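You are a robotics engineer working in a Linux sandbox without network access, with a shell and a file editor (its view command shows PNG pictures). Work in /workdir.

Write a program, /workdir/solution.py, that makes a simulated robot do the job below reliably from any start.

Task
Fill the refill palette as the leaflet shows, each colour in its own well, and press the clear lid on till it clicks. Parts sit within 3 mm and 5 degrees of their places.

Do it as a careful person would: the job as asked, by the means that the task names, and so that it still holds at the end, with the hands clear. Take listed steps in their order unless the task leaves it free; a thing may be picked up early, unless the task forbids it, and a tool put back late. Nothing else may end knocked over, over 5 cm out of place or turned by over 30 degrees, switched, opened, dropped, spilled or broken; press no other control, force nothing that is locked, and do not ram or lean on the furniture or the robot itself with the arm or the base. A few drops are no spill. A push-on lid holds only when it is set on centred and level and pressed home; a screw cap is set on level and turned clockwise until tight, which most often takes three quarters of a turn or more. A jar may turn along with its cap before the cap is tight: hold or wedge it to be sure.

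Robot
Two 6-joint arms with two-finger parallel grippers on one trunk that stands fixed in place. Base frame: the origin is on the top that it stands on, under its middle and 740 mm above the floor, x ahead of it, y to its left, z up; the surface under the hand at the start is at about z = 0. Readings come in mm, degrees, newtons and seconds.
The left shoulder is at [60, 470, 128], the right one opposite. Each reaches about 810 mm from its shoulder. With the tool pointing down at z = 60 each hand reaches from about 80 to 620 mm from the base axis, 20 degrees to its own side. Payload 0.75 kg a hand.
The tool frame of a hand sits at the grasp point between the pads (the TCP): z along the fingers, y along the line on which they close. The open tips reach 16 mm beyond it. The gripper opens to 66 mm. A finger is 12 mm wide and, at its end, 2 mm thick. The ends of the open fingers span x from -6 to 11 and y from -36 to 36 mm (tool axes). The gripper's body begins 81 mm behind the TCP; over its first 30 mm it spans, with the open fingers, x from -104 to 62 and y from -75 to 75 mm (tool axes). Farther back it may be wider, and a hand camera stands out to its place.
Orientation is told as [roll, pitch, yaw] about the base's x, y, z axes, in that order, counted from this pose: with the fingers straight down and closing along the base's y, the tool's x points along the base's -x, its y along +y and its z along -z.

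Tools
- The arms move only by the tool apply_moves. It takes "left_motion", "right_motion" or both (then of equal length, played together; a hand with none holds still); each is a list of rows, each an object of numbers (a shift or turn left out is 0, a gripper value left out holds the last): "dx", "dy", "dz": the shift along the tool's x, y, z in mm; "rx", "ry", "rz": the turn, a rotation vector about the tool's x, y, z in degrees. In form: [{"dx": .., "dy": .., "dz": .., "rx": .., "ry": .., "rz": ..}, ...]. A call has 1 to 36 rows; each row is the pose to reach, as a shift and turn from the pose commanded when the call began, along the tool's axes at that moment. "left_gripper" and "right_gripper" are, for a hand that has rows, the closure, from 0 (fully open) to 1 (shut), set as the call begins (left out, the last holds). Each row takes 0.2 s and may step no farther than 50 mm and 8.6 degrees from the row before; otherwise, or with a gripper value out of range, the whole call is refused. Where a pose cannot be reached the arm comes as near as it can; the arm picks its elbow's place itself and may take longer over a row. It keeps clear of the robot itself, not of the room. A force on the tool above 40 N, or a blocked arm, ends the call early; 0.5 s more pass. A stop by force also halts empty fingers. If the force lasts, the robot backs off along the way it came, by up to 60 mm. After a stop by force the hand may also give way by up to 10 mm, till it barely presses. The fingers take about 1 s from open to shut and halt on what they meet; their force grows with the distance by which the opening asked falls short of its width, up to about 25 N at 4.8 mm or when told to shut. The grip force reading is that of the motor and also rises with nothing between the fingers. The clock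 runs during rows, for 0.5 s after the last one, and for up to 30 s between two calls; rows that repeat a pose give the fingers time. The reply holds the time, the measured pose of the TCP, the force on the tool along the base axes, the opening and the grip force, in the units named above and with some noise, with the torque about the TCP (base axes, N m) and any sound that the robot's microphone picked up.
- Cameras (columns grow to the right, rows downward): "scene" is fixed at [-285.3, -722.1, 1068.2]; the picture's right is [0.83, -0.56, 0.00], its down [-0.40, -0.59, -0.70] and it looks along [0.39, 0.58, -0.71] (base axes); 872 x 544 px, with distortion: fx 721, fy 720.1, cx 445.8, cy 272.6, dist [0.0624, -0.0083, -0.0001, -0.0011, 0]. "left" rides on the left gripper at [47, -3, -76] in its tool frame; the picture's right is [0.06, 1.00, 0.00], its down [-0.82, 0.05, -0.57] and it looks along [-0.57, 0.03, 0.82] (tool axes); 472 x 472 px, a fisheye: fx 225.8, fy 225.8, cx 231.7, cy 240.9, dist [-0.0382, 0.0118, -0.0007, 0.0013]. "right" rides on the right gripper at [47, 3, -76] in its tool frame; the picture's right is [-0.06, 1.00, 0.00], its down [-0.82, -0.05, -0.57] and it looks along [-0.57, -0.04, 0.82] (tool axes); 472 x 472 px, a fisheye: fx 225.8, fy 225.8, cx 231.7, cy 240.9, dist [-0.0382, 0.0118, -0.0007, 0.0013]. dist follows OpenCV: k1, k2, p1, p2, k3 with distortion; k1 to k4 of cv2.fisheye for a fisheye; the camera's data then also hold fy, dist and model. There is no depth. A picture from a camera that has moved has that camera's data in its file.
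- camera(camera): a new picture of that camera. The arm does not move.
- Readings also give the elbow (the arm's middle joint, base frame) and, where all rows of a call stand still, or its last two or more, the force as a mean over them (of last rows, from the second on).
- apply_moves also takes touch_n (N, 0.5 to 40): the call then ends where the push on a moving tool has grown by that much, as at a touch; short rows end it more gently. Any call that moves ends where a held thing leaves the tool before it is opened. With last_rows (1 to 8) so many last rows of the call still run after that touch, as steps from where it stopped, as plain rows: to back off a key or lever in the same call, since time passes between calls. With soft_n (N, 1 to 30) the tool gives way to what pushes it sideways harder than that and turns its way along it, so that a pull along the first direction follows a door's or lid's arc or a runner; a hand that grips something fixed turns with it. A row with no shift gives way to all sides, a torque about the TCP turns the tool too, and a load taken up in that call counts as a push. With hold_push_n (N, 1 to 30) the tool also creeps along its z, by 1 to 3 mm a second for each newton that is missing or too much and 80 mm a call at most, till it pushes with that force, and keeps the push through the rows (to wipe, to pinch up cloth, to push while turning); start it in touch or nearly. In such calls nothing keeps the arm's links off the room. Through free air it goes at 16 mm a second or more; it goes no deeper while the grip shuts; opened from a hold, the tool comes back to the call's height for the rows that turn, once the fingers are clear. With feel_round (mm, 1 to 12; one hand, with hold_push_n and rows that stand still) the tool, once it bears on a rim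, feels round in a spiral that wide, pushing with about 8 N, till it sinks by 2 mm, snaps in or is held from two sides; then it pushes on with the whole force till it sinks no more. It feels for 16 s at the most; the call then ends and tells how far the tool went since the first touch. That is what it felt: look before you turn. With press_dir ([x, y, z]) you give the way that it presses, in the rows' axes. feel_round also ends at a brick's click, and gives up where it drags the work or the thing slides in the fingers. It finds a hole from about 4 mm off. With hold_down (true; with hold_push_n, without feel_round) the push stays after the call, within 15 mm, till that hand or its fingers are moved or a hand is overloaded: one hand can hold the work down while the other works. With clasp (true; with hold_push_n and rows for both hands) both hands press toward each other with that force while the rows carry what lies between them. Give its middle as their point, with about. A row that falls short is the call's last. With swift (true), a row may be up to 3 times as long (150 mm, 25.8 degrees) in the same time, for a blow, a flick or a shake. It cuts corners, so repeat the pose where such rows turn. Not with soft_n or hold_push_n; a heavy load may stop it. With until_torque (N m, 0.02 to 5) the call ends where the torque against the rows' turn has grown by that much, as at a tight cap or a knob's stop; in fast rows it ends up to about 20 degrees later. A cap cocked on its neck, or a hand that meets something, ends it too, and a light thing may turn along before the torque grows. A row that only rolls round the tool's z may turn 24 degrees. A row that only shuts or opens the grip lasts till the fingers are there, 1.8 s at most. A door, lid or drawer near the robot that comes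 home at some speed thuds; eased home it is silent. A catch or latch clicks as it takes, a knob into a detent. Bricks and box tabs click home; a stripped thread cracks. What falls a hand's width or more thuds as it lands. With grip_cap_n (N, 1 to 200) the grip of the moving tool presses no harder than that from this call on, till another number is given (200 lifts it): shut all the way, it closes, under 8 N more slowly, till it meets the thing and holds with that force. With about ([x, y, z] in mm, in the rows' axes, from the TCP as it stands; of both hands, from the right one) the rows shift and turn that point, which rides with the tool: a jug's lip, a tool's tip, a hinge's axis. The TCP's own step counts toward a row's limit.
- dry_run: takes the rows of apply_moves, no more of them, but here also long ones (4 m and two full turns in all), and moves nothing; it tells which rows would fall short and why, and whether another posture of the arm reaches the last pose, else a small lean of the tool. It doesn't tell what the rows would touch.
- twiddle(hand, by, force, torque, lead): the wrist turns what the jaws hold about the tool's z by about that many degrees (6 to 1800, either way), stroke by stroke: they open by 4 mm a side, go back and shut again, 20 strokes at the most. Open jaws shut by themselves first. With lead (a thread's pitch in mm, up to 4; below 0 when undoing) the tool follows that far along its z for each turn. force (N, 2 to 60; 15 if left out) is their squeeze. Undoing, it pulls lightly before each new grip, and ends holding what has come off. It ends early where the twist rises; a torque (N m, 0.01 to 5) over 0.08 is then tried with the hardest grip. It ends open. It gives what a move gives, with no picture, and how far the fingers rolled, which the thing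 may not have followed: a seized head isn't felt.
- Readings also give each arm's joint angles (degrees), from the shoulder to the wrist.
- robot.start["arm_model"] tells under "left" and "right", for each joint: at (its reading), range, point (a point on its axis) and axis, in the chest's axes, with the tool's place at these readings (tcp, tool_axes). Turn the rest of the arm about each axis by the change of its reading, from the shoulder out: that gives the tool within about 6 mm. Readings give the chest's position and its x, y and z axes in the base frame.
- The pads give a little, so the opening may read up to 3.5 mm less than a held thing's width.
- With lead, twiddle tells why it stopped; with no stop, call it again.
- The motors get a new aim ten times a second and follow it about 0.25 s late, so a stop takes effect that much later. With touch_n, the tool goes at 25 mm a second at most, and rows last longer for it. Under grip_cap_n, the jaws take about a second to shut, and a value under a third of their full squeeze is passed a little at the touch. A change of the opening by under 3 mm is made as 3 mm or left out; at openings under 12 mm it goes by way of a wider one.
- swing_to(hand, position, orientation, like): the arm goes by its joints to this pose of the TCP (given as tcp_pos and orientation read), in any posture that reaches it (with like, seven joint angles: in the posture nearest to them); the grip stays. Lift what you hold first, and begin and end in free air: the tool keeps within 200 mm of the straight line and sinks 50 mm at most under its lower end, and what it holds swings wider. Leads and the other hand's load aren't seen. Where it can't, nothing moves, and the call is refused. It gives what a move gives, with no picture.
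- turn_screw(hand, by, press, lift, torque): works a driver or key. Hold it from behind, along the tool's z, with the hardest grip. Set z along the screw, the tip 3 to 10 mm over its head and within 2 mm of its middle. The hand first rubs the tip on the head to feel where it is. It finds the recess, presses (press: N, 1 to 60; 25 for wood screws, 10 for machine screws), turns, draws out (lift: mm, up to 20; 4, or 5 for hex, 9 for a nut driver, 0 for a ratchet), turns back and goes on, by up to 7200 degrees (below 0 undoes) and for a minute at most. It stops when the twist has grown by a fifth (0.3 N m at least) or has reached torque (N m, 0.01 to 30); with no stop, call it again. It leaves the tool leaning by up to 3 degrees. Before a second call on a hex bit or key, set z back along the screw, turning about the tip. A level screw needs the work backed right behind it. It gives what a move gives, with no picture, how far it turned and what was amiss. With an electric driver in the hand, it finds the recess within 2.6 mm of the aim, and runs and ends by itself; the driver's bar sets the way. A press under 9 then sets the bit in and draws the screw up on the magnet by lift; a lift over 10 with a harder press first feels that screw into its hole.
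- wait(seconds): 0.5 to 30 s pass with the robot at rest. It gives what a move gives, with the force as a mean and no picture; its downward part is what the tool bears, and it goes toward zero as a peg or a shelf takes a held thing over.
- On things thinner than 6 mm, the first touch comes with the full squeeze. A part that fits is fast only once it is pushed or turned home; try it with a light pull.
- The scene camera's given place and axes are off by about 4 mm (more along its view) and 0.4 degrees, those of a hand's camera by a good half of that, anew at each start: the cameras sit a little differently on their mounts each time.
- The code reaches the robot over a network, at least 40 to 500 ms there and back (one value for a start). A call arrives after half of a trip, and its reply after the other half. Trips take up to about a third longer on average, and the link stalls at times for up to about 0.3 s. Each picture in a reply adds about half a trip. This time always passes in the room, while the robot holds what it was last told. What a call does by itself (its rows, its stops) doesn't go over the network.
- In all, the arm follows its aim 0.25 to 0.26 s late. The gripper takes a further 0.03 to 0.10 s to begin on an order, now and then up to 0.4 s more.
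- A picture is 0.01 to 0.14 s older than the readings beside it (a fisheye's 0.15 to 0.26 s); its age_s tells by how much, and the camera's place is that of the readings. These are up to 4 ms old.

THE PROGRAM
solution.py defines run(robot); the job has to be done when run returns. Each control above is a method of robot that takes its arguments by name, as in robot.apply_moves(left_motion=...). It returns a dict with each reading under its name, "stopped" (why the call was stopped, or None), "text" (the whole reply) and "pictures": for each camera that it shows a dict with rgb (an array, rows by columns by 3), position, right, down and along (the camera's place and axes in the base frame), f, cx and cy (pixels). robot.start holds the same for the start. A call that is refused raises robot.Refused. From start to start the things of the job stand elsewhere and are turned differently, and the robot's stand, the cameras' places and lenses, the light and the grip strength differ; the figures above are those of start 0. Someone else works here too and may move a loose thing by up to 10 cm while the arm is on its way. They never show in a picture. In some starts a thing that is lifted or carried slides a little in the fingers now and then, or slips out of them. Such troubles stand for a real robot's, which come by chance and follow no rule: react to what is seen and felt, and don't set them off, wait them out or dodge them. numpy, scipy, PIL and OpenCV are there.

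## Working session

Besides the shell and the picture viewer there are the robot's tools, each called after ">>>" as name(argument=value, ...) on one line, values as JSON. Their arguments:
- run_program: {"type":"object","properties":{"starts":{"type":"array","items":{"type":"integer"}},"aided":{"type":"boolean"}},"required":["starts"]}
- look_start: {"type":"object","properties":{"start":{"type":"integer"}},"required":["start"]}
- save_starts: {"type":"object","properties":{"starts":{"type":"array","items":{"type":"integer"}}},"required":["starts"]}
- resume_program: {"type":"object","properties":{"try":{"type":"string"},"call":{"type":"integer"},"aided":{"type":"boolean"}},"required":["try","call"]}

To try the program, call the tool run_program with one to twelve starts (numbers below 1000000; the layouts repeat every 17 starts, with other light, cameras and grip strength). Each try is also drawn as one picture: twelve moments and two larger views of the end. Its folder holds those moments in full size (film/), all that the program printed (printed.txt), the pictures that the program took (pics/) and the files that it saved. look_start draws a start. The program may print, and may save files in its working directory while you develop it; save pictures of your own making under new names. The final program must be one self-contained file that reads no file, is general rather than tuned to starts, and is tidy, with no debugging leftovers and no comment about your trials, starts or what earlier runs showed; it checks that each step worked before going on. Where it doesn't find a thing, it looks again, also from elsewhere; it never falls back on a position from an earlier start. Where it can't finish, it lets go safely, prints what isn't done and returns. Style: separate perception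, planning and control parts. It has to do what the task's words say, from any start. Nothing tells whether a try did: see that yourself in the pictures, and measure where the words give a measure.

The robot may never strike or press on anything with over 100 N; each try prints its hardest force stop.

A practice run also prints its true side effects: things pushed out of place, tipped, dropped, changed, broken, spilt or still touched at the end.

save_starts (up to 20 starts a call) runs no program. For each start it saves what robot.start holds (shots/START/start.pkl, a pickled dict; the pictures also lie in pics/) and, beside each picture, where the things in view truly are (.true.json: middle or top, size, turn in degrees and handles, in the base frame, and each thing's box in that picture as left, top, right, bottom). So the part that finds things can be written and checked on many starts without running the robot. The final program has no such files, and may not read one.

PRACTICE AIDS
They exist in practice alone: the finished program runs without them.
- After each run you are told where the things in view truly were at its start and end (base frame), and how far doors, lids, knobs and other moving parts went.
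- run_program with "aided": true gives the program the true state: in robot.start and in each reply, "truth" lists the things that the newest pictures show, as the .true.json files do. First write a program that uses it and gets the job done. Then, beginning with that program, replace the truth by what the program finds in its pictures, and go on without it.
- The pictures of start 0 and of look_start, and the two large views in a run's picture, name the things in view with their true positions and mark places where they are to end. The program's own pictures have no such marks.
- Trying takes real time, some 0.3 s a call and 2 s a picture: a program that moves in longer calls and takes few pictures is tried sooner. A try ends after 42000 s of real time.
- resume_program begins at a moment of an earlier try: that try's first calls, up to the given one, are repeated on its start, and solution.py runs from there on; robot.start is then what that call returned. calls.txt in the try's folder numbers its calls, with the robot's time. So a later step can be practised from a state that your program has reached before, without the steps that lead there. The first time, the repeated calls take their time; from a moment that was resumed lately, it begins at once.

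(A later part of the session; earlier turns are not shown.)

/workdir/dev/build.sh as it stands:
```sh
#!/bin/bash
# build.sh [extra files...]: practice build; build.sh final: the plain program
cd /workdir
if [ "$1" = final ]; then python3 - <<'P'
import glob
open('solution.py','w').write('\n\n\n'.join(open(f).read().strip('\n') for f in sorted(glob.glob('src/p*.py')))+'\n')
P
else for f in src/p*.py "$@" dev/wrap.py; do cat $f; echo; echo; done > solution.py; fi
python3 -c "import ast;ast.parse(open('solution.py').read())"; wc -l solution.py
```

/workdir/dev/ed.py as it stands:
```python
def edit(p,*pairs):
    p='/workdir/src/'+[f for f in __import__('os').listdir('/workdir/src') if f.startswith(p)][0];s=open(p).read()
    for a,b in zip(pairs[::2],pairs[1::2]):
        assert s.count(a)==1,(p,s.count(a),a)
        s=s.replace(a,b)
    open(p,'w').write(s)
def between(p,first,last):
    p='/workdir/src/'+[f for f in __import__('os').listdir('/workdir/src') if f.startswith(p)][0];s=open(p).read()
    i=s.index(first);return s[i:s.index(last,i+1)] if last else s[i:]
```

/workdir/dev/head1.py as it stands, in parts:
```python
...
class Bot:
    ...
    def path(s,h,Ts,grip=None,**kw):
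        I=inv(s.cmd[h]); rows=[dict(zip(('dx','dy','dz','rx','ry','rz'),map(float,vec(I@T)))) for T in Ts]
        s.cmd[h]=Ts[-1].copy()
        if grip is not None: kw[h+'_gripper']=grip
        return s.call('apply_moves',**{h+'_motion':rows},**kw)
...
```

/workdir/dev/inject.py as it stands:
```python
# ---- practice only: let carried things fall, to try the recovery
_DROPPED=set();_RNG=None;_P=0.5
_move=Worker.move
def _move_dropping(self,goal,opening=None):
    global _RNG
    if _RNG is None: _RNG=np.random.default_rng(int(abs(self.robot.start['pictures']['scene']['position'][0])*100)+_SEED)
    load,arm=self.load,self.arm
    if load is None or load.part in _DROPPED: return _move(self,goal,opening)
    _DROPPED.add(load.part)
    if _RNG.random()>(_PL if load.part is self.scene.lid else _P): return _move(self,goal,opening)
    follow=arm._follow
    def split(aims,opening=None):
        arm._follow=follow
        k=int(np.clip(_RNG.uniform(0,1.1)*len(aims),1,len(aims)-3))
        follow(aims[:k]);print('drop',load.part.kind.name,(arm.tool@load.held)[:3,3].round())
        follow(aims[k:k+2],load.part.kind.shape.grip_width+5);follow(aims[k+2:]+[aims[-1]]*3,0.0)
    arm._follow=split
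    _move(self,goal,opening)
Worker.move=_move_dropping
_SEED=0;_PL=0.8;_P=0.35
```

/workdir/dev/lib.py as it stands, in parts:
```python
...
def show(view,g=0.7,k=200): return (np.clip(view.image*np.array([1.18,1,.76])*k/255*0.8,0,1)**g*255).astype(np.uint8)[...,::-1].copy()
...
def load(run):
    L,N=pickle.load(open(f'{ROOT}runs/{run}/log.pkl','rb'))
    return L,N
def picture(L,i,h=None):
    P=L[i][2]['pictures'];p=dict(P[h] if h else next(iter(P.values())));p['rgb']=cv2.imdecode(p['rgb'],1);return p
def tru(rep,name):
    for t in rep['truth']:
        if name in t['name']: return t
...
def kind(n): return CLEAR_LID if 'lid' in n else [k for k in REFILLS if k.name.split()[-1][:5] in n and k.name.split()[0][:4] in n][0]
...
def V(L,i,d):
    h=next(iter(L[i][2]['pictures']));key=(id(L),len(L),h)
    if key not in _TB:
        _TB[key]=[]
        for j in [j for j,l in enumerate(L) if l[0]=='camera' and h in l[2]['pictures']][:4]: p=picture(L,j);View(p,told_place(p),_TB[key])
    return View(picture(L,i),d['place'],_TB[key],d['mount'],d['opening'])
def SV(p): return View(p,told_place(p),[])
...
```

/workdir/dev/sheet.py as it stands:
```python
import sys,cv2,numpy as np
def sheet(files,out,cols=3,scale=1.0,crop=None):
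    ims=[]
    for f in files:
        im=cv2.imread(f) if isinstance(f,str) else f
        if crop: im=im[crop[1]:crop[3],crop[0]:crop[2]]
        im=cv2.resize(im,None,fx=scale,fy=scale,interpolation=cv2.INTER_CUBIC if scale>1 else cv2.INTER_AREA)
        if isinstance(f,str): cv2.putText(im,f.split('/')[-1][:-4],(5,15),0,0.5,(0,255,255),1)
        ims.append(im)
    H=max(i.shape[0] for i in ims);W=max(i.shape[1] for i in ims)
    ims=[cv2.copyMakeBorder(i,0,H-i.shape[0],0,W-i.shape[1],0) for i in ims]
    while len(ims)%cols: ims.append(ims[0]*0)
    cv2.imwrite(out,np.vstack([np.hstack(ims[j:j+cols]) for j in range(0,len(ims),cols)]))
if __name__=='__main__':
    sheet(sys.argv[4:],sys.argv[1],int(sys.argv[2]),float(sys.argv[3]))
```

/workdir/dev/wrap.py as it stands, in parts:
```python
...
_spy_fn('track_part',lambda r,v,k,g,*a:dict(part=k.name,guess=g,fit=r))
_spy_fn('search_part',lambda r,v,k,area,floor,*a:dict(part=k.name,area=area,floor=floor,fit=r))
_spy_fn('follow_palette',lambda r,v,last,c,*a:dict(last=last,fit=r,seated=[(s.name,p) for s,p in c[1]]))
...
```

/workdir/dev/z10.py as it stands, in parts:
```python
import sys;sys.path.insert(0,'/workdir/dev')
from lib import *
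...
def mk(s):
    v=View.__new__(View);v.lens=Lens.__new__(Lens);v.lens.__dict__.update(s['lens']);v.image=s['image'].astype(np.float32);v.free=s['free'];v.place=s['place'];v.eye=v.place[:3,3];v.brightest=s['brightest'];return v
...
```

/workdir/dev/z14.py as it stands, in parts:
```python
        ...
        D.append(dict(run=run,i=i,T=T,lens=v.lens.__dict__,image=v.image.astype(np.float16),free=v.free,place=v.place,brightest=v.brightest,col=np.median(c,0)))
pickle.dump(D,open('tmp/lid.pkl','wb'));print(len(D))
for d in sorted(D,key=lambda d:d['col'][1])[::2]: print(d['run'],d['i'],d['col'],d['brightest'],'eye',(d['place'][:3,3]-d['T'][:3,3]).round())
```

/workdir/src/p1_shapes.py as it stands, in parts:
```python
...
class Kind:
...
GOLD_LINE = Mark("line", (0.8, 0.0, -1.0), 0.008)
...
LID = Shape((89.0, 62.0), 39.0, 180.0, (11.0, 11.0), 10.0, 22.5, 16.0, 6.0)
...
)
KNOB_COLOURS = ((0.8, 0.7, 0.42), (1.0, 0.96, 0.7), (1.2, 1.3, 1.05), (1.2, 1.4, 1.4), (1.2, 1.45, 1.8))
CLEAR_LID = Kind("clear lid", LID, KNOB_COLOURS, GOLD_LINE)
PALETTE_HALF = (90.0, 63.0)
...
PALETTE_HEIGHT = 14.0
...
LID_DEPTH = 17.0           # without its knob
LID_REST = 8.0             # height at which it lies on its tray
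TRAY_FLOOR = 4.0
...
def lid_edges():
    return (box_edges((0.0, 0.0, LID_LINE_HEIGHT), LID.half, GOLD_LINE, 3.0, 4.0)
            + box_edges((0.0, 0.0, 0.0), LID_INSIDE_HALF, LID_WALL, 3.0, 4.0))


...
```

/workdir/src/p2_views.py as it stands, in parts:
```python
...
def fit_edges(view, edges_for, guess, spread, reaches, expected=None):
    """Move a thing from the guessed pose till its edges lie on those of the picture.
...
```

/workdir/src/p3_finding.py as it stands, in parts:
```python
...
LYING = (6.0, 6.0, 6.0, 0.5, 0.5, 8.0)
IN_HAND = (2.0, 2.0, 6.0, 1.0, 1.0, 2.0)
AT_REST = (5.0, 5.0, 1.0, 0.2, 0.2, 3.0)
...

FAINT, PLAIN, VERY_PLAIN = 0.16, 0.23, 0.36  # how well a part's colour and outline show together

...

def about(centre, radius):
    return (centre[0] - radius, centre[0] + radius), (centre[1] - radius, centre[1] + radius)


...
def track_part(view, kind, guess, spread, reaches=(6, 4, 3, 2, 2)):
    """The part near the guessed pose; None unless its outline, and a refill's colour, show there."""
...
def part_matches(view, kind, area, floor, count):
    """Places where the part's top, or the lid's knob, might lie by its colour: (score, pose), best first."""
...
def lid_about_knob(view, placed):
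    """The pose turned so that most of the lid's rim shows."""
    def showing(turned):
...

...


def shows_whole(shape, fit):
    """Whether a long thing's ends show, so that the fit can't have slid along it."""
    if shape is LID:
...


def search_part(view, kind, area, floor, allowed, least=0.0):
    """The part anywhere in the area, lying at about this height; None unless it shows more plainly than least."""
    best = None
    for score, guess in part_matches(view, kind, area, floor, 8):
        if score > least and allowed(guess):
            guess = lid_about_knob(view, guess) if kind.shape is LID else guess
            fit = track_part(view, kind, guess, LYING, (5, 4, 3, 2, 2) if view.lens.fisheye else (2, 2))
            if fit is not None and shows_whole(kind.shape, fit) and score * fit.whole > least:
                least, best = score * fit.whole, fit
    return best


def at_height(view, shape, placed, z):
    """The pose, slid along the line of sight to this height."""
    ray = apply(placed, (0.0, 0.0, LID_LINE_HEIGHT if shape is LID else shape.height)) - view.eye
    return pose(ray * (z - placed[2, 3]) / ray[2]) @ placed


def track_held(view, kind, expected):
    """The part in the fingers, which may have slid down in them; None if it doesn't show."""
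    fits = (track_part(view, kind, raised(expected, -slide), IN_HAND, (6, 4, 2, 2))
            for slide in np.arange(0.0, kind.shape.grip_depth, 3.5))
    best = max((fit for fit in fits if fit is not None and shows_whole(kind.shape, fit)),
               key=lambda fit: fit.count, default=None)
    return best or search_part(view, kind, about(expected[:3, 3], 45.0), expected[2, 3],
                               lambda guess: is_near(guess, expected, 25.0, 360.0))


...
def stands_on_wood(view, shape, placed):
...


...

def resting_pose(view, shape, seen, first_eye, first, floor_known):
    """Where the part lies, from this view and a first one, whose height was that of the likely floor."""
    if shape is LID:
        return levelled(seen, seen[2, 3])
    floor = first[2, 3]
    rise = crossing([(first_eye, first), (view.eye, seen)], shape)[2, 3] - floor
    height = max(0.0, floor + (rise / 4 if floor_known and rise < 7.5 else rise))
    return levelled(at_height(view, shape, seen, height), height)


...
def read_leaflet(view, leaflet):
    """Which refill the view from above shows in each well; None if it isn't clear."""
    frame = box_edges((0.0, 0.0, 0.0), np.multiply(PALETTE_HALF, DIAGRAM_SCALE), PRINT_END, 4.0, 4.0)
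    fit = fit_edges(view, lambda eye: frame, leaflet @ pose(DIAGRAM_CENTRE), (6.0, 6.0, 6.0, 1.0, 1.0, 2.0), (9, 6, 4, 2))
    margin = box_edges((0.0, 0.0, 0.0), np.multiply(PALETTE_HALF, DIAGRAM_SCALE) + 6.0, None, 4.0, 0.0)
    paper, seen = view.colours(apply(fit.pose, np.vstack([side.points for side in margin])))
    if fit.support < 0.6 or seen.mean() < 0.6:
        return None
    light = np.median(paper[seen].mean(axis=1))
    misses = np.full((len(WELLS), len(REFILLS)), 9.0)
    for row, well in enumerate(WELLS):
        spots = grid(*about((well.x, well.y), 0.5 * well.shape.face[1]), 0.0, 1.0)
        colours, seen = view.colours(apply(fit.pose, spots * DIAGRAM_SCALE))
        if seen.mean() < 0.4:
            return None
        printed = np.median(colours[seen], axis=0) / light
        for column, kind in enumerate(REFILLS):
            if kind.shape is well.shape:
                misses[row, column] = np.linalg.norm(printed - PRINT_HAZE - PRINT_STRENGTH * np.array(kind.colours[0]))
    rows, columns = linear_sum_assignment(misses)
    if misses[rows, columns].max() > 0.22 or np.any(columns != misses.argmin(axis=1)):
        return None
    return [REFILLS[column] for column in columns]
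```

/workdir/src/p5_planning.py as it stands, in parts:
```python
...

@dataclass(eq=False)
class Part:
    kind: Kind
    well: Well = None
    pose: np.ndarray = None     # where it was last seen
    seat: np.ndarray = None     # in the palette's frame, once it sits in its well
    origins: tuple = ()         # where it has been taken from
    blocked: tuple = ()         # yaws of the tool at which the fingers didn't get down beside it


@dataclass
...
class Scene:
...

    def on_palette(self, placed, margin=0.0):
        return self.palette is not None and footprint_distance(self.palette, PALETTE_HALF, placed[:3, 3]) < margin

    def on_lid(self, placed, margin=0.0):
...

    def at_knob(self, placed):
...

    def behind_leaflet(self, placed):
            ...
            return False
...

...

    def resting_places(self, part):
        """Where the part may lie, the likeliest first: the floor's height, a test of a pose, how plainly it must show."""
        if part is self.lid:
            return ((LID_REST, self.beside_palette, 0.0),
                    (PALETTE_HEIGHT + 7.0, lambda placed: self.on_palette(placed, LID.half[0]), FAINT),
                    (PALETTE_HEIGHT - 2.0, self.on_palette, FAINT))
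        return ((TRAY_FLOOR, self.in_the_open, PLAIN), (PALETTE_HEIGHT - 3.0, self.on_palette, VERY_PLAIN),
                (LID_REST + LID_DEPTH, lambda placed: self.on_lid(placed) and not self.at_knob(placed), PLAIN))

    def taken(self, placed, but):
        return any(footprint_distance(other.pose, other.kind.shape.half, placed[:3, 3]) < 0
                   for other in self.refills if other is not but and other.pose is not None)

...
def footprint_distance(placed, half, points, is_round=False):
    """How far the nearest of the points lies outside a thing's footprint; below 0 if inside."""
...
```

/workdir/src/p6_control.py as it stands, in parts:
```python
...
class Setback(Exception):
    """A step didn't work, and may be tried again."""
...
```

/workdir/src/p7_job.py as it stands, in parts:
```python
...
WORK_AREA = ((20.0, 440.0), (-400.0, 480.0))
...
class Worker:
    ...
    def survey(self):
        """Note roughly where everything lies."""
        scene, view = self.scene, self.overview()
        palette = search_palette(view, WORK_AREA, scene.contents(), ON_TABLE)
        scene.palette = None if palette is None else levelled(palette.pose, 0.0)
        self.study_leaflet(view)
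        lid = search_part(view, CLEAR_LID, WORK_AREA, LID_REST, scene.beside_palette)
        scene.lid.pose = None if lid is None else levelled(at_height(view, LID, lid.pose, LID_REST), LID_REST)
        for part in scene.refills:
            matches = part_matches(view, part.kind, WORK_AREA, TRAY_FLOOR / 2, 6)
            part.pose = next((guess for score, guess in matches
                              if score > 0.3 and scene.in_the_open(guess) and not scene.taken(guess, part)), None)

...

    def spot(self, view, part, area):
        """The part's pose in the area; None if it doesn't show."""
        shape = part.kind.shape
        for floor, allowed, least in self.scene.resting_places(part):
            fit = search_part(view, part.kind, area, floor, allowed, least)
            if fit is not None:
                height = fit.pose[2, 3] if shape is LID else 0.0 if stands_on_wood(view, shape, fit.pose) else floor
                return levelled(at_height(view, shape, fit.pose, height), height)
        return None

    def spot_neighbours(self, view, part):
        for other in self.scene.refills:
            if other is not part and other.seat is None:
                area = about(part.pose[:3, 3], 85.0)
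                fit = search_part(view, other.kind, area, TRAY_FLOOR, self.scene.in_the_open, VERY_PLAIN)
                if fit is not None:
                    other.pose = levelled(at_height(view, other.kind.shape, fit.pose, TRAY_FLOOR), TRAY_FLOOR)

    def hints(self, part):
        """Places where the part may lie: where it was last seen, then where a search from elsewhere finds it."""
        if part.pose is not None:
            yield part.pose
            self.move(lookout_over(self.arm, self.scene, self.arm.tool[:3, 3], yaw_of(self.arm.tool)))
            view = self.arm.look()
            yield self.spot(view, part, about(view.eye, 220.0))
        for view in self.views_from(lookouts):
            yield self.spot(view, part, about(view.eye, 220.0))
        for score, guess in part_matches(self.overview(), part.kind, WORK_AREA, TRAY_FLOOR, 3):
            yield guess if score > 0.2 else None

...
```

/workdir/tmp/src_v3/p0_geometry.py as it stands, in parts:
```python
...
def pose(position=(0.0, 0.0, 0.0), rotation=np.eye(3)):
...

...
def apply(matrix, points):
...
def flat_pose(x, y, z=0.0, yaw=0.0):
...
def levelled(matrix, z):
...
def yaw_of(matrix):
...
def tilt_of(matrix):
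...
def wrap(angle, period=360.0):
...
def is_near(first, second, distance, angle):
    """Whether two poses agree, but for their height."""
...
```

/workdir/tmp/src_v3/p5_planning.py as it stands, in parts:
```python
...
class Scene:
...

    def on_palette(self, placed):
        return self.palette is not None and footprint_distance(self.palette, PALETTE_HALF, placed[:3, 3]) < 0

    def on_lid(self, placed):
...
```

```bash
cd /workdir; cat > dev/z15.py <<'E'
import sys;sys.path.insert(0,'/workdir/dev')
from z10 import mk
from lib import *
import dataclasses
D=pickle.load(open('tmp/lid.pkl','rb'))
def test(cols,label):
    k=dataclasses.replace(CLEAR_LID,colours=cols);S=[];F=[]
    for d in D:
        v=mk(d);M=part_matches(v,k,about(d['T'][:3,3],140.),8.,4)
        near=lambda g:np.hypot(*(g[:2,3]-d['T'][:2,3]))<9
        S.append(max([s for s,g in M if near(g)],default=0));F.append(max([s for s,g in M if not near(g)],default=0))
    S,F=np.array(S),np.array(F);print(label,'true',np.percentile(S,[0,5,25,50]),'false',np.percentile(F,[50,75,100]),'beaten',(F>S).sum(),[(D[i]['run'],D[i]['i']) for i in np.argsort(S)[:3]])
test(KNOB_COLOURS,'now')
g=np.array([1,.94,.65])
test(tuple(tuple(g*k) for k in (.75,1,1.3,1.7,2.2,2.8,3.6)),'ladder')
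test(tuple(tuple(g*k) for k in (.8,1.1,1.5,2,2.7,3.7)),'ladder6')
test(tuple(tuple(g*k) for k in .75*1.2**np.arange(10)),'ladder10')
E
python3 dev/z15.py; cat dev/z2.py
```

```text
now true [0.   0.32 0.46 0.52] false [0.3  0.34 0.55] beaten 4 [('024_start0', 376), ('021_start105', 443), ('020_start16', 325)]
ladder true [0.37 0.48 0.53 0.58] false [0.29 0.33 0.51] beaten 1 [('024_start0', 376), ('020_start4', 275), ('022_start3', 337)]
ladder6 true [0.34 0.43 0.51 0.57] false [0.28 0.32 0.5 ] beaten 1 [('024_start0', 376), ('022_start3', 337), ('024_start8', 416)]
ladder10 true [0.36 0.54 0.57 0.6 ] false [0.29 0.33 0.52] beaten 0 [('024_start0', 376), ('020_start4', 275), ('024_start8', 416)]
import sys;sys.path.insert(0,'/workdir/dev')
from lib import *
import time
class R: pass
for s in (sys.argv[1:] or sorted(os.listdir('shots'),key=int)):
    s=int(s);r=R();r.start=shots(s);J=Job(r);T=truths(s);t0=time.time()
    J.overview=lambda: SV(r.start['pictures']['scene'])
    J.survey();S=J.scene
    t=T['refill palette'];e=None if S.palette is None else np.round(np.r_[S.palette[:2,3]-t['centre'][:2],wrap(yaw_of(S.palette)-t['yaw'])],1)
    t=T['clear palette lid'];l=None if S.lid.pose is None else np.round(np.r_[S.lid.pose[:2,3]-t['centre'][:2],wrap(yaw_of(S.lid.pose)-t['yaw'],180)],1)
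    bad=[]
    for p in S.refills:
        t=[t for n,t in T.items() if p.kind.name.split()[-1][:5] in n and p.kind.name.split()[0][:4] in n]
        if not t: continue
        if p.pose is None: bad.append(p.kind.name[:5]+':none')
        elif np.linalg.norm(p.pose[:2,3]-t[0]['centre'][:2])>15: bad.append(p.kind.name[:5]+':%d'%np.linalg.norm(p.pose[:2,3]-t[0]['centre'][:2]))
    print(s,'pal',e,'lid',l,'read',len(J.wanted()),bad,'%.1fs'%(time.time()-t0))
```

```bash
cd /workdir; python3 - <<'E'
import sys;sys.path.insert(0,'dev')
from ed import *
edit('p1',between('p1','KNOB_COLOURS = ','\n\nPALETTE_HALF'),
'''CLEAR_LID = Kind("clear lid", LID, tuple((k, 0.94 * k, 0.65 * k) for k in 0.75 * 1.2 ** np.arange(10)), GOLD_LINE)''')
E
grep -n "CLEAR_LID =" src/p1*; ls shots | wc -l; timeout 550 python3 dev/z2.py | cut -c1-110
```

```text
88:CLEAR_LID = Kind("clear lid", LID, tuple((k, 0.94 * k, 0.65 * k) for k in 0.75 * 1.2 ** np.arange(10)), GOLD_LINE)
17
0 pal [1.9 1.6 0.1] lid None read 0 [] 7.7s
1 pal [-5.6 -0.4 -0.2] lid None read 0 [] 7.8s
2 pal [-10.1   5.2   0.7] lid None read 0 [] 6.9s
3 pal [ 6.8  0.6 -0.1] lid [ 7.6 -0.4 -0.3] read 10 [] 5.7s
4 pal [-6.9  5.2 -0.5] lid [-5.5  5.2  0.1] read 10 [] 7.7s
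5 pal [-11.   -1.8  -0.2] lid None read 0 [] 7.4s
6 pal [-3.6 -3.2  0. ] lid None read 10 [] 8.1s
7 pal [ 6.5 -1.1  0. ] lid None read 0 [] 7.8s
8 pal [-2.9 -1.1 -0.9] lid None read 0 [] 7.2s
9 pal [14.  -0.5  0.4] lid None read 0 ['black:15', 'gold :16', 'blue :15', 'pink :15', 'orang:15', 'brush:15'
10 pal [-4.3 -5.2  0.1] lid [-4.4 -5.  -0.1] read 10 [] 5.7s
11 pal [-6.   4.7 -0.1] lid [-5.5  2.1  0.1] read 10 [] 6.2s
12 pal [-3.9  5.1 -0.1] lid None read 0 [] 7.8s
13 pal [ 0.5 -4.1  0.4] lid None read 0 [] 8.2s
14 pal [ 7.4  7.  -0.1] lid None read 10 ['brown:16', 'purpl:16', 'pink :15', 'orang:15', 'brush:none'] 7.1s
15 pal None lid [ 5.4 -2.1  0.3] read 10 [] 5.2s
16 pal [ 1.2 -3.4 -0.2] lid [ 3.2 -2.4  0.2] read 0 ['brush:141', 'lip g:158'] 5.3s
```

```bash
cd /workdir; cat > dev/z16.py <<'E'
"""Finding a fallen, tilted lid."""
import sys;sys.path.insert(0,'/workdir/dev')
from lib import *
for run,c0 in (('024_start0',405),('024_start12',333),('024_start4',410),('023_start9',409),('023_start12',370)):
    L,N=load(run);n=0
    for i,t,d in N:
        if t!='look' or i<=c0: continue
        T=tru(L[i][2],'clear palette lid')
        if not T or np.hypot(*(d['place'][:2,3]-T['centre'][:2]))>110: continue
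        n+=1
        if n>4: break
        v=V(L,i,d);out=[]
        for s,g in part_matches(v,CLEAR_LID,about(v.eye,160.),16.,2):
            g=lid_about_knob(v,g);best=None
            for dy in (0,-8,8):
                f=fit_edges(v,lambda eye:lid_edges(),g@flat_pose(0,0,0,dy),(4,4,8,5,5,8),(12,9,6,4,3,2,2))
                if best is None or f.count>best.count: best=f
            f=best;out.append('%.2f %s yaw %.0f/%.0f tilt %.0f n%d w%.2f %s'%(s,(apply(f.pose,(0,0,19.5))-T['centre']).round(),wrap(yaw_of(g)-T['yaw'],180),wrap(yaw_of(f.pose)-T['yaw'],180),tilt_of(f.pose),f.count,f.whole,shows_whole(LID,f)))
        print(run,i,'tilt',T['tilt'],' | '.join(out))
E
timeout 550 python3 dev/z16.py
```

```text
024_start0 408 tilt 4 0.54 [ 5. -3.  2.] yaw -2/1 tilt 5 n206 w0.55 True | 0.40 [-15.  35.   0.] yaw 86/88 tilt 3 n98 w0.26 False
024_start0 410 tilt 4 0.53 [ 5. -3.  2.] yaw 4/1 tilt 5 n191 w0.51 True | 0.42 [-16.  39.   2.] yaw 88/89 tilt 3 n113 w0.30 False
024_start0 416 tilt 4 0.77 [ 1.  3. -4.] yaw 2/-2 tilt 3 n154 w0.41 True | 0.41 [-16.  33.   9.] yaw -90/-87 tilt 14 n107 w0.28 False
024_start0 429 tilt 4 0.89 [-4.  8.  1.] yaw 2/-0 tilt 2 n151 w0.40 True | 0.52 [-23.  38.   5.] yaw -88/89 tilt 15 n96 w0.26 False
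024_start12 344 tilt 7 0.72 [0. 5. 0.] yaw 7/0 tilt 7 n238 w0.63 True | 0.27 [ 22. -34.  -7.] yaw 89/-90 tilt 6 n148 w0.39 False
024_start12 357 tilt 7 0.60 [1. 4. 1.] yaw 5/-0 tilt 6 n182 w0.48 True | 0.30 [-59.  85.  -8.] yaw -87/-82 tilt 2 n37 w0.10 False
024_start12 367 tilt 7 0.59 [2. 1. 2.] yaw 7/-0 tilt 6 n168 w0.45 True | 0.33 [144.  77. -12.] yaw -1/-1 tilt 5 n98 w0.26 False
024_start12 369 tilt 7 0.27 [  9.  45. -10.] yaw -85/-82 tilt 5 n48 w0.13 False | 0.21 [100.  75. -10.] yaw -25/-19 tilt 3 n31 w0.08 False
024_start4 419 tilt 5 0.72 [-4.  2. -0.] yaw 2/2 tilt 5 n197 w0.52 True | 0.41 [  34. -144.   -5.] yaw 88/-88 tilt 16 n71 w0.19 False
024_start4 421 tilt 5 0.68 [-3.  3. -1.] yaw 0/1 tilt 5 n301 w0.80 True | 0.38 [98. 47. -4.] yaw 22/18 tilt 7 n28 w0.07 False
024_start4 446 tilt 5 0.28 [-10. -51.  -2.] yaw 48/48 tilt 5 n21 w0.06 False | 0.28 [-17. -69.   9.] yaw -82/89 tilt 9 n101 w0.27 False
024_start4 448 tilt 5 0.69 [-4.  5.  1.] yaw 4/1 tilt 6 n160 w0.43 True | 0.47 [ 33. -84.  -2.] yaw 86/84 tilt 2 n49 w0.13 False
023_start9 410 tilt 6 0.80 [ 9. -2.  0.] yaw 1/-0 tilt 7 n155 w0.41 True | 0.60 [41. 14.  4.] yaw -1/-2 tilt 10 n79 w0.21 False
023_start9 412 tilt 6 0.65 [11. -0.  1.] yaw 9/-0 tilt 4 n166 w0.44 True | 0.53 [41. 12.  5.] yaw -19/-5 tilt 7 n71 w0.19 False
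023_start9 415 tilt 6 0.76 [ 8. -3.  1.] yaw 3/-1 tilt 7 n217 w0.58 True | 0.50 [44. 11.  7.] yaw -89/90 tilt 7 n109 w0.29 False
023_start9 417 tilt 6 0.43 [29. -2. -3.] yaw -7/-2 tilt 7 n85 w0.23 False | 0.38 [73. 64.  5.] yaw -75/89 tilt 5 n76 w0.20 False
023_start12 394 tilt 1 0.70 [1. 7. 1.] yaw -7/1 tilt 2 n201 w0.53 True | 0.31 [-1. 35.  1.] yaw 3/2 tilt 4 n125 w0.33 False
023_start12 410 tilt 1 0.61 [1. 6. 0.] yaw 1/1 tilt 1 n229 w0.61 True | 0.25 [ 16. -68. -10.] yaw 77/83 tilt 16 n81 w0.22 False
023_start12 421 tilt 1 0.67 [1. 6. 1.] yaw -5/1 tilt 1 n174 w0.46 True | 0.31 [154. -20.  -5.] yaw -89/-90 tilt 4 n63 w0.17 False
023_start12 423 tilt 1 0.73 [-0.  6.  1.] yaw 7/1 tilt 2 n149 w0.40 True | 0.29 [-69.  55.  -9.] yaw 89/87 tilt 4 n32 w0.09 False
```

```bash
cd /workdir; python3 - <<'E'
import sys;sys.path.insert(0,'dev')
from ed import *
edit('p5',between('p5','    def resting_places','    def taken'),'''    def resting_places(self, part):
        """Where the part may lie, the likeliest first."""
        if part is self.lid:
            laid = Place(LID_REST, self.beside_palette, FAINT)
            fallen = Place(16.0, lambda placed: not self.behind_leaflet(placed), PLAIN, level=False)
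            return (fallen, laid) if part.origins else (laid,)
        return (Place(TRAY_FLOOR, self.in_the_open, PLAIN), Place(PALETTE_HEIGHT - 3.0, self.on_palette, VERY_PLAIN),
                Place(LID_REST + LID_DEPTH, lambda placed: self.on_lid(placed) and not self.at_knob(placed), PLAIN))

''',
'''    def on_palette(self, placed, margin=0.0):
        return self.palette is not None and footprint_distance(self.palette, PALETTE_HALF, placed[:3, 3]) < margin
''','''    def on_palette(self, placed):
        return self.palette is not None and footprint_distance(self.palette, PALETTE_HALF, placed[:3, 3]) < 0
''')
edit('p3','FAINT, PLAIN, VERY_PLAIN = 0.16, 0.23, 0.36  # how well','FAINT, PLAIN, VERY_PLAIN = 0.1, 0.23, 0.36   # how well',
'IN_HAND = (','ASKEW = (4.0, 4.0, 8.0, 5.0, 5.0, 8.0)\nIN_HAND = (',
'''def about(centre''','''@dataclass
class Place:
    """Where a part is looked for."""
    floor: float        # about the height of its underside
    allows: object      # a test of a pose
    least: float = 0.0  # how plainly it must show
    level: bool = True


def about(centre''',
between('p3','def search_part','def at_height'),'''def search_part(view, kind, area, place):
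    """The part wherever it shows most plainly in the area; None if it doesn't show."""
    best, least = None, place.least
    reaches = (2, 2) if not view.lens.fisheye else (5, 4, 3, 2, 2) if place.level else (12, 9, 6, 4, 3, 2, 2)
    for score, guess in part_matches(view, kind, area, place.floor, 8):
        if score > least and place.allows(guess):
            guess = lid_about_knob(view, guess) if kind.shape is LID else guess
            fit = track_part(view, kind, guess, LYING if place.level else ASKEW, reaches)
            if fit is not None and shows_whole(kind.shape, fit) and score * fit.whole > least:
                least, best = score * fit.whole, fit
    return best


''',
'''    return best or search_part(view, kind, about(expected[:3, 3], 45.0), expected[2, 3],
                               lambda guess: is_near(guess, expected, 25.0, 360.0))
''','''    nearby = Place(expected[2, 3], lambda guess: is_near(guess, expected, 25.0, 360.0))
    return best or search_part(view, kind, about(expected[:3, 3], 45.0), nearby)
''',
'''def resting_pose(view, shape, seen, first_eye, first, floor_known):
    """Where the part lies, from this view and a first one, whose height was that of the likely floor."""
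    if shape is LID:
        return levelled(seen, seen[2, 3])
''','''def lid_pose(seen):
    return levelled(seen, seen[2, 3]) if tilt_of(seen) < 2.5 else seen


def likely_pose(view, shape, seen, floor):
    """Where the part lies, from one view. A refill is too small to show its distance, so it is put on the floor."""
    if shape is LID:
        return lid_pose(seen)
    floor = 0.0 if stands_on_wood(view, shape, seen) else floor
    return levelled(at_height(view, shape, seen, floor), floor)


def resting_pose(view, shape, seen, first_eye, first, floor_known):
    """Where the part lies, from this view and the likely pose in a first one."""
    if shape is LID:
        return lid_pose(seen)
''')
edit('p7','WORK_AREA, LID_REST, scene.beside_palette)','WORK_AREA, Place(LID_REST, scene.beside_palette))',
between('p7','    def spot(self','    def hints'),'''    def spot(self, view, part, area):
        """The part's pose in the area; None if it doesn't show."""
        for place in self.scene.resting_places(part):
            fit = search_part(view, part.kind, area, place)
            if fit is not None:
                return likely_pose(view, part.kind.shape, fit.pose, place.floor)
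        return None

    def spot_neighbours(self, view, part):
        area, place = about(part.pose[:3, 3], 85.0), Place(TRAY_FLOOR, self.scene.in_the_open, VERY_PLAIN)
        for other in self.scene.refills:
            fit = search_part(view, other.kind, area, place) if other is not part and other.seat is None else None
            if fit is not None:
                other.pose = likely_pose(view, other.kind.shape, fit.pose, place.floor)

''')
s=open('dev/wrap.py').read().replace("lambda r,v,k,area,floor,*a:dict(part=k.name,area=area,floor=floor,fit=r)","lambda r,v,k,area,place:dict(part=k.name,area=area,floor=place.floor,fit=r)");open('dev/wrap.py','w').write(s)
E
cat > dev/z17.py <<'E'
"""The survey's lid, on the overview pictures of the runs; the lid's spot in the cached hand views."""
import sys;sys.path.insert(0,'/workdir/dev')
from z10 import mk
from lib import *
for run in sys.argv[1:]:
    L,N=load(run);i,d=[(i,d) for i,t,d in N if t=='survey'][0];v=SV(picture(L,i));T=tru(L[0][2],'clear palette lid')
    f=search_part(v,CLEAR_LID,WORK_AREA,Place(LID_REST,lambda g:g[0,3]<420))
    print(run[4:],'was',d['lid'] is not None,'now',f and (at_height(v,LID,f.pose,8.)[:2,3]-T['centre'][:2]).round(),end='; ',flush=True)
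print()
R=[]
for d in pickle.load(open('tmp/lid.pkl','rb')):
    v=mk(d);r=[]
    for place in (Place(8.,lambda g:True,FAINT),Place(16.,lambda g:True,PLAIN,False)):
        f=search_part(v,CLEAR_LID,about(d['T'][:3,3],140.),place)
        r.append([np.nan]*3 if f is None else [np.hypot(*(f.pose[:2,3]-d['T'][:2,3])),f.pose[2,3]-8,tilt_of(f.pose)])
    R.append(r)
R=np.array(R);print('none',np.isnan(R[:,:,0]).sum(0),'of',len(R));print(np.nanpercentile(np.abs(R),[50,90,100],axis=0).transpose(1,0,2))
E
timeout 570 python3 dev/z17.py $(ls runs | grep -E "^02[02]_")
```

```text
start10 was True now [-4. -5.]; start12 was True now [-4.  7.]; start15 was True now [ 5. -2.]; start16 was True now [ 3. -4.]; start2 was True now [-9.  8.]; start4 was True now [-6.  5.]; start5 was True now [-11.  -1.]; start6 was False now None; start8 was True now [-3. -2.]; start9 was False now [19.  0.]; start1 was True now [-4. -2.]; start11 was True now [-7.  6.]; start13 was True now [ 0. -3.]; start14 was True now [10.  6.]; start3 was True now [ 7. -0.]; start30 was True now [ 5. -1.]; start31 was True now [-1.  0.]; start47 was True now [ 9. -6.]; start48 was True now [-6.  8.]; start7 was True now [ 7. -2.]; 
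none [10 14] of 57
[[[1.06 0.52 0.19]
  [1.67 1.38 0.33]
  [3.75 2.37 0.67]]

 [[1.22 0.66 0.42]
  [3.13 2.35 1.05]
  [4.78 6.66 5.03]]]
```

```bash
cd /workdir; cat > /tmp/t.py <<'E'
import sys;sys.path.insert(0,'/workdir/dev')
from z10 import mk
from lib import *
Q=[]
for d in pickle.load(open('tmp/lid.pkl','rb')):
    v=mk(d);off=np.hypot(*(v.eye[:2]-d['T'][:2,3]))
    f=search_part(v,CLEAR_LID,about(d['T'][:3,3],140.),Place(8.,lambda g:True,FAINT))
    if f is None: print(d['run'],d['i'],round(off),end='; ')
    elif off<30: Q.append(f.count)
print(sorted(Q))
E
python3 /tmp/t.py
python3 - <<'E'
s=open('/workdir/dev/inject.py').read()
s=s.replace("follow(aims[k:k+2],load.part.kind.shape.grip_width+5);follow(aims[k+2:]+[aims[-1]]*3,0.0)","follow(aims[k:k+1],load.part.kind.shape.grip_width+5);arm.aim=arm.joints\n        raise Setback('let fall for practice')").replace('_SEED=0;_PL=0.8;_P=0.35','_SEED=0;_PL=1.0;_P=0.0')
open('/workdir/dev/inject.py','w').write(s)
E
dev/build.sh dev/inject.py
```

```text
020_start10 292 129; 020_start15 298 111; 020_start4 275 123; 021_start100 307 112; 021_start106 277 118; 022_start13 273 91; 022_start14 245 96; 022_start31 253 107; 022_start48 227 107; 024_start0 383 170; [196, 203, 216, 217, 217, 218, 221, 224, 225, 227, 227, 230, 231, 231, 232, 235, 237, 238, 240, 243, 244, 244, 245, 246, 248, 249, 254, 256, 259, 260, 266, 269, 272, 274, 283, 284, 286, 287, 287, 289, 289, 290, 292]
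2014 solution.py
```

>>> run_program(starts=[0,12,4,9,10], aided=true)

```text
start 0: the program ran to its end; ended at 1072 s after 634 calls; force stops 0; side effects: none; picture: runs/025_start0/film.png
truly, at the start (base frame, mm): refill palette middle [299.0, -2.0, 7.0], turned -6.0 degrees; cream eyeshadow refill middle [134.0, 176.0, 6.0], turned 171.0 degrees; gold eyeshadow refill middle [283.0, 213.0, 10.0], turned -90.0 degrees; brown eyeshadow refill middle [283.0, 357.0, 10.0], turned -90.0 degrees; teal eyeshadow refill middle [117.0, 225.0, 6.0], turned 18.0 degrees; purple eyeshadow refill middle [229.0, 357.0, 10.0], turned -90.0 degrees; black eyeshadow refill middle [283.0, 309.0, 10.0], turned -90.0 degrees; pink blusher refill middle [342.0, 245.0, 10.0], turned -86.0 degrees; orange blusher refill middle [342.0, 325.0, 10.0], turned -95.0 degrees; double-ended brush middle [93.0, -104.0, 6.0], turned 38.0 degrees; mini lip gloss middle [214.0, -268.0, 10.0], turned -84.0 degrees; clear palette lid middle [314.0, -208.0, 28.0], turned -89.0 degrees; palette leaflet middle [515.0, 60.0, 133.0], turned -90.0 degrees; lid tray middle [284.0, -208.0, 13.0], turned -89.0 degrees; blue eyeshadow refill middle [283.0, 261.0, 10.0], turned -90.0 degrees; green eyeshadow refill middle [229.0, 309.0, 10.0], turned -90.0 degrees
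truly, at the end (base frame, mm): refill palette middle [302.0, 65.0, 7.0], turned -5.0 degrees; cream eyeshadow refill middle [240.0, 107.0, 14.0], turned 47.0 degrees; gold eyeshadow refill middle [280.0, 103.0, 14.0], turned -95.0 degrees; brown eyeshadow refill middle [320.0, 100.0, 14.0], turned -135.0 degrees; teal eyeshadow refill middle [237.0, 64.0, 14.0], turned 133.0 degrees; purple eyeshadow refill middle [276.0, 61.0, 14.0], turned 162.0 degrees; black eyeshadow refill middle [316.0, 57.0, 14.0], turned 48.0 degrees; pink blusher refill middle [364.0, 96.0, 14.0], turned -95.0 degrees; orange blusher refill middle [361.0, 53.0, 14.0], turned -95.0 degrees; double-ended brush middle [268.0, 24.0, 16.0], turned 175.0 degrees; mini lip gloss middle [350.0, 17.0, 16.0], turned -4.0 degrees; clear palette lid middle [302.0, 65.0, 27.0], turned -5.0 degrees; blue plug middle [351.0, -536.0, 5.0], turned -90.0 degrees; lit mirror middle [475.0, -542.0, 105.0], turned -90.0 degrees; blue lead middle [246.0, -570.0, 2.0]; blue plug middle [349.0, -604.0, 5.0], turned -90.0 degrees
drop clear lid [307. -57.  36.]
Setback with the lid: let fall for practice.
Setback with the lid: the fingers didn't close on it.
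Setback with the brush: it no longer lies where it was seen.
Setback with the brush: the left arm doesn't come to rest where it should.
Setback with the brush: the left arm doesn't come to rest where it should.
Setback with the brush: the left arm doesn't come to rest where it should.
Setback with the brush: it doesn't show in its well.
The palette is filled and its lid is on.
calls 635 pics 151 real 1414 cpu 88

start 12: the program ran to its end; ended at 517 s after 341 calls; force stops 0; side effects: none; picture: runs/025_start12/film.png
truly, at the start (base frame, mm): refill palette middle [260.0, 46.0, 7.0], turned 83.0 degrees; cream eyeshadow refill middle [123.0, 187.0, 6.0], turned 125.0 degrees; gold eyeshadow refill middle [286.0, 209.0, 10.0], turned -92.0 degrees; brown eyeshadow refill middle [290.0, 353.0, 10.0], turned -92.0 degrees; teal eyeshadow refill middle [62.0, 213.0, 6.0], turned 130.0 degrees; purple eyeshadow refill middle [237.0, 355.0, 10.0], turned -92.0 degrees; black eyeshadow refill middle [289.0, 305.0, 10.0], turned -92.0 degrees; pink blusher refill middle [346.0, 239.0, 10.0], turned -88.0 degrees; orange blusher refill middle [348.0, 319.0, 10.0], turned -97.0 degrees; double-ended brush middle [116.0, -128.0, 6.0], turned 176.0 degrees; mini lip gloss middle [108.0, -193.0, 6.0], turned -107.0 degrees; clear palette lid middle [310.0, -210.0, 28.0], turned -90.0 degrees; palette leaflet middle [514.0, 66.0, 133.0], turned -90.0 degrees; lid tray middle [280.0, -210.0, 13.0], turned -90.0 degrees; blue eyeshadow refill middle [287.0, 257.0, 10.0], turned -92.0 degrees; green eyeshadow refill middle [235.0, 307.0, 10.0], turned -92.0 degrees
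truly, at the end (base frame, mm): refill palette middle [187.0, 63.0, 7.0], turned 86.0 degrees; cream eyeshadow refill middle [147.0, 0.0, 14.0], turned 111.0 degrees; gold eyeshadow refill middle [150.0, 41.0, 14.0], turned -87.0 degrees; brown eyeshadow refill middle [153.0, 81.0, 14.0], turned -167.0 degrees; teal eyeshadow refill middle [189.0, -3.0, 14.0], turned -125.0 degrees; purple eyeshadow refill middle [192.0, 38.0, 14.0], turned -107.0 degrees; black eyeshadow refill middle [195.0, 77.0, 14.0], turned 95.0 degrees; pink blusher refill middle [156.0, 124.0, 14.0], turned -94.0 degrees; orange blusher refill middle [198.0, 121.0, 14.0], turned -94.0 degrees; double-ended brush middle [229.0, 29.0, 16.0], turned 86.0 degrees; mini lip gloss middle [235.0, 111.0, 16.0], turned -94.0 degrees; clear palette lid middle [187.0, 63.0, 27.0], turned -94.0 degrees; blue plug middle [350.0, -536.0, 5.0], turned -90.0 degrees; lit mirror middle [475.0, -542.0, 105.0], turned -90.0 degrees; blue lead middle [246.0, -570.0, 2.0]; blue plug middle [349.0, -604.0, 5.0], turned -90.0 degrees
drop clear lid [187.  55.  33.]
Setback with the lid: let fall for practice.
The palette is filled and its lid is on.
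calls 342 pics 96 real 609 cpu 42

start 4: the program ran to its end; ended at 486 s after 325 calls; force stops 0; side effects: none; picture: runs/025_start4/film.png
truly, at the start (base frame, mm): refill palette middle [246.0, 44.0, 7.0], turned -72.0 degrees; cream eyeshadow refill middle [62.0, 234.0, 6.0], turned 43.0 degrees; gold eyeshadow refill middle [283.0, 213.0, 10.0], turned -90.0 degrees; brown eyeshadow refill middle [283.0, 357.0, 10.0], turned -90.0 degrees; teal eyeshadow refill middle [144.0, 201.0, 6.0], turned -66.0 degrees; purple eyeshadow refill middle [229.0, 357.0, 10.0], turned -90.0 degrees; black eyeshadow refill middle [283.0, 309.0, 10.0], turned -90.0 degrees; pink blusher refill middle [342.0, 245.0, 10.0], turned -86.0 degrees; orange blusher refill middle [342.0, 325.0, 10.0], turned -95.0 degrees; double-ended brush middle [92.0, -181.0, 6.0], turned -97.0 degrees; mini lip gloss middle [215.0, -270.0, 10.0], turned -84.0 degrees; clear palette lid middle [316.0, -210.0, 28.0], turned -89.0 degrees; lit mirror middle [475.0, -542.0, 105.0], turned -90.0 degrees; blue plug middle [350.0, -536.0, 5.0], turned -90.0 degrees; purple pyjama top middle [528.0, -353.0, 44.0], its own corners (two of the hem, then the upper outer ends) [[622.0, -345.0, 4.0], [518.0, -371.0, 2.0], [609.0, -224.0, 12.0], [597.0, -412.0, 1.0]], the middle of its top edge [418.0, -321.0, 4.0], 12% lying open; blue plug middle [349.0, -604.0, 5.0], turned -90.0 degrees
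truly, at the end (base frame, mm): refill palette middle [245.0, 45.0, 7.0], turned -72.0 degrees; cream eyeshadow refill middle [260.0, 118.0, 14.0], turned -169.0 degrees; gold eyeshadow refill middle [272.0, 80.0, 14.0], turned -82.0 degrees; brown eyeshadow refill middle [284.0, 42.0, 14.0], turned -142.0 degrees; teal eyeshadow refill middle [219.0, 105.0, 14.0], turned 2.0 degrees; purple eyeshadow refill middle [231.0, 67.0, 14.0], turned 118.0 degrees; black eyeshadow refill middle [243.0, 29.0, 14.0], turned 18.0 degrees; pink blusher refill middle [297.0, 0.0, 14.0], turned -72.0 degrees; orange blusher refill middle [257.0, -13.0, 14.0], turned -72.0 degrees; double-ended brush middle [194.0, 59.0, 16.0], turned -72.0 degrees; mini lip gloss middle [220.0, -18.0, 16.0], turned 108.0 degrees; clear palette lid middle [245.0, 45.0, 27.0], turned -72.0 degrees; blue plug middle [350.0, -536.0, 5.0], turned -90.0 degrees; lit mirror middle [475.0, -542.0, 105.0], turned -90.0 degrees; blue lead middle [246.0, -570.0, 2.0]; blue plug middle [349.0, -604.0, 5.0], turned -90.0 degrees
drop clear lid [ 313. -204.   44.]
Setback with the lid: let fall for practice.
The palette is filled and its lid is on.
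calls 326 pics 90 real 576 cpu 41

start 9: the program ran to its end; ended at 535 s after 349 calls; force stops 0; side effects: none; picture: runs/025_start9/film.png
truly, at the start (base frame, mm): refill palette middle [322.0, 46.0, 7.0], turned -94.0 degrees; cream eyeshadow refill middle [106.0, 183.0, 6.0], turned -63.0 degrees; gold eyeshadow refill middle [287.0, 211.0, 10.0], turned -93.0 degrees; brown eyeshadow refill middle [296.0, 355.0, 10.0], turned -93.0 degrees; teal eyeshadow refill middle [133.0, 270.0, 6.0], turned 167.0 degrees; purple eyeshadow refill middle [242.0, 358.0, 10.0], turned -93.0 degrees; black eyeshadow refill middle [293.0, 307.0, 10.0], turned -93.0 degrees; pink blusher refill middle [348.0, 240.0, 10.0], turned -89.0 degrees; orange blusher refill middle [353.0, 320.0, 10.0], turned -98.0 degrees; double-ended brush middle [102.0, -152.0, 6.0], turned 143.0 degrees; mini lip gloss middle [208.0, -268.0, 10.0], turned -85.0 degrees; clear palette lid middle [310.0, -210.0, 28.0], turned -90.0 degrees; palette leaflet middle [515.0, 60.0, 133.0], turned -90.0 degrees; lid tray middle [280.0, -210.0, 13.0], turned -90.0 degrees; blue eyeshadow refill middle [290.0, 259.0, 10.0], turned -93.0 degrees; refill tray middle [294.0, 283.0, 7.0], turned -93.0 degrees
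truly, at the end (base frame, mm): refill palette middle [321.0, 48.0, 7.0], turned -94.0 degrees; cream eyeshadow refill middle [361.0, 110.0, 14.0], turned 65.0 degrees; gold eyeshadow refill middle [358.0, 70.0, 14.0], turned -106.0 degrees; brown eyeshadow refill middle [355.0, 30.0, 14.0], turned -166.0 degrees; teal eyeshadow refill middle [318.0, 113.0, 14.0], turned -67.0 degrees; purple eyeshadow refill middle [316.0, 73.0, 14.0], turned -67.0 degrees; black eyeshadow refill middle [313.0, 33.0, 14.0], turned 54.0 degrees; pink blusher refill middle [352.0, -13.0, 14.0], turned -94.0 degrees; orange blusher refill middle [309.0, -10.0, 14.0], turned -94.0 degrees; double-ended brush middle [279.0, 82.0, 16.0], turned -94.0 degrees; mini lip gloss middle [273.0, -2.0, 16.0], turned -94.0 degrees; clear palette lid middle [321.0, 48.0, 27.0], turned -94.0 degrees; blue plug middle [350.0, -536.0, 5.0], turned -90.0 degrees; lit mirror middle [475.0, -542.0, 105.0], turned -90.0 degrees; blue lead middle [246.0, -570.0, 2.0]; blue plug middle [349.0, -604.0, 5.0], turned -90.0 degrees
drop clear lid [328.  41.  33.]
Setback with the lid: let fall for practice.
The palette is filled and its lid is on.
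calls 350 pics 93 real 636 cpu 47

start 10: the program ran to its end; ended at 565 s after 371 calls; force stops 0; side effects: none; picture: runs/025_start10/film.png
truly, at the start (base frame, mm): refill palette middle [246.0, 46.0, 7.0], turned -33.0 degrees; cream eyeshadow refill middle [80.0, 254.0, 6.0], turned -121.0 degrees; gold eyeshadow refill middle [283.0, 213.0, 10.0], turned -90.0 degrees; brown eyeshadow refill middle [283.0, 357.0, 10.0], turned -90.0 degrees; teal eyeshadow refill middle [86.0, 205.0, 6.0], turned 96.0 degrees; purple eyeshadow refill middle [229.0, 357.0, 10.0], turned -90.0 degrees; black eyeshadow refill middle [283.0, 309.0, 10.0], turned -90.0 degrees; pink blusher refill middle [342.0, 245.0, 10.0], turned -86.0 degrees; orange blusher refill middle [342.0, 325.0, 10.0], turned -95.0 degrees; double-ended brush middle [65.0, -97.0, 6.0], turned -55.0 degrees; mini lip gloss middle [218.0, -262.0, 10.0], turned -84.0 degrees; clear palette lid middle [320.0, -203.0, 28.0], turned -89.0 degrees; lit mirror middle [475.0, -542.0, 105.0], turned -90.0 degrees; blue plug middle [350.0, -536.0, 5.0], turned -90.0 degrees; purple pyjama top middle [528.0, -353.0, 44.0], its own corners (two of the hem, then the upper outer ends) [[622.0, -345.0, 4.0], [518.0, -371.0, 2.0], [609.0, -224.0, 12.0], [597.0, -412.0, 1.0]], the middle of its top edge [418.0, -321.0, 4.0], 12% lying open; blue plug middle [349.0, -604.0, 5.0], turned -90.0 degrees
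truly, at the end (base frame, mm): refill palette middle [299.0, 50.0, 7.0], turned -31.0 degrees; cream eyeshadow refill middle [261.0, 114.0, 14.0], turned 105.0 degrees; gold eyeshadow refill middle [296.0, 94.0, 14.0], turned -162.0 degrees; brown eyeshadow refill middle [330.0, 73.0, 14.0], turned -120.0 degrees; teal eyeshadow refill middle [239.0, 78.0, 14.0], turned -154.0 degrees; purple eyeshadow refill middle [274.0, 56.0, 14.0], turned 59.0 degrees; black eyeshadow refill middle [308.0, 36.0, 14.0], turned 19.0 degrees; pink blusher refill middle [368.0, 50.0, 14.0], turned 59.0 degrees; orange blusher refill middle [346.0, 14.0, 14.0], turned 149.0 degrees; double-ended brush middle [250.0, 28.0, 16.0], turned 149.0 degrees; mini lip gloss middle [321.0, -15.0, 16.0], turned 149.0 degrees; clear palette lid middle [299.0, 50.0, 27.0], turned 149.0 degrees; blue plug middle [350.0, -536.0, 5.0], turned -90.0 degrees; lit mirror middle [475.0, -542.0, 105.0], turned -90.0 degrees; blue lead middle [246.0, -570.0, 2.0]; blue plug middle [349.0, -604.0, 5.0], turned -90.0 degrees
drop clear lid [298.  48.  31.]
Setback with the lid: let fall for practice.
The palette is filled and its lid is on.
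calls 372 pics 92 real 700 cpu 44
```

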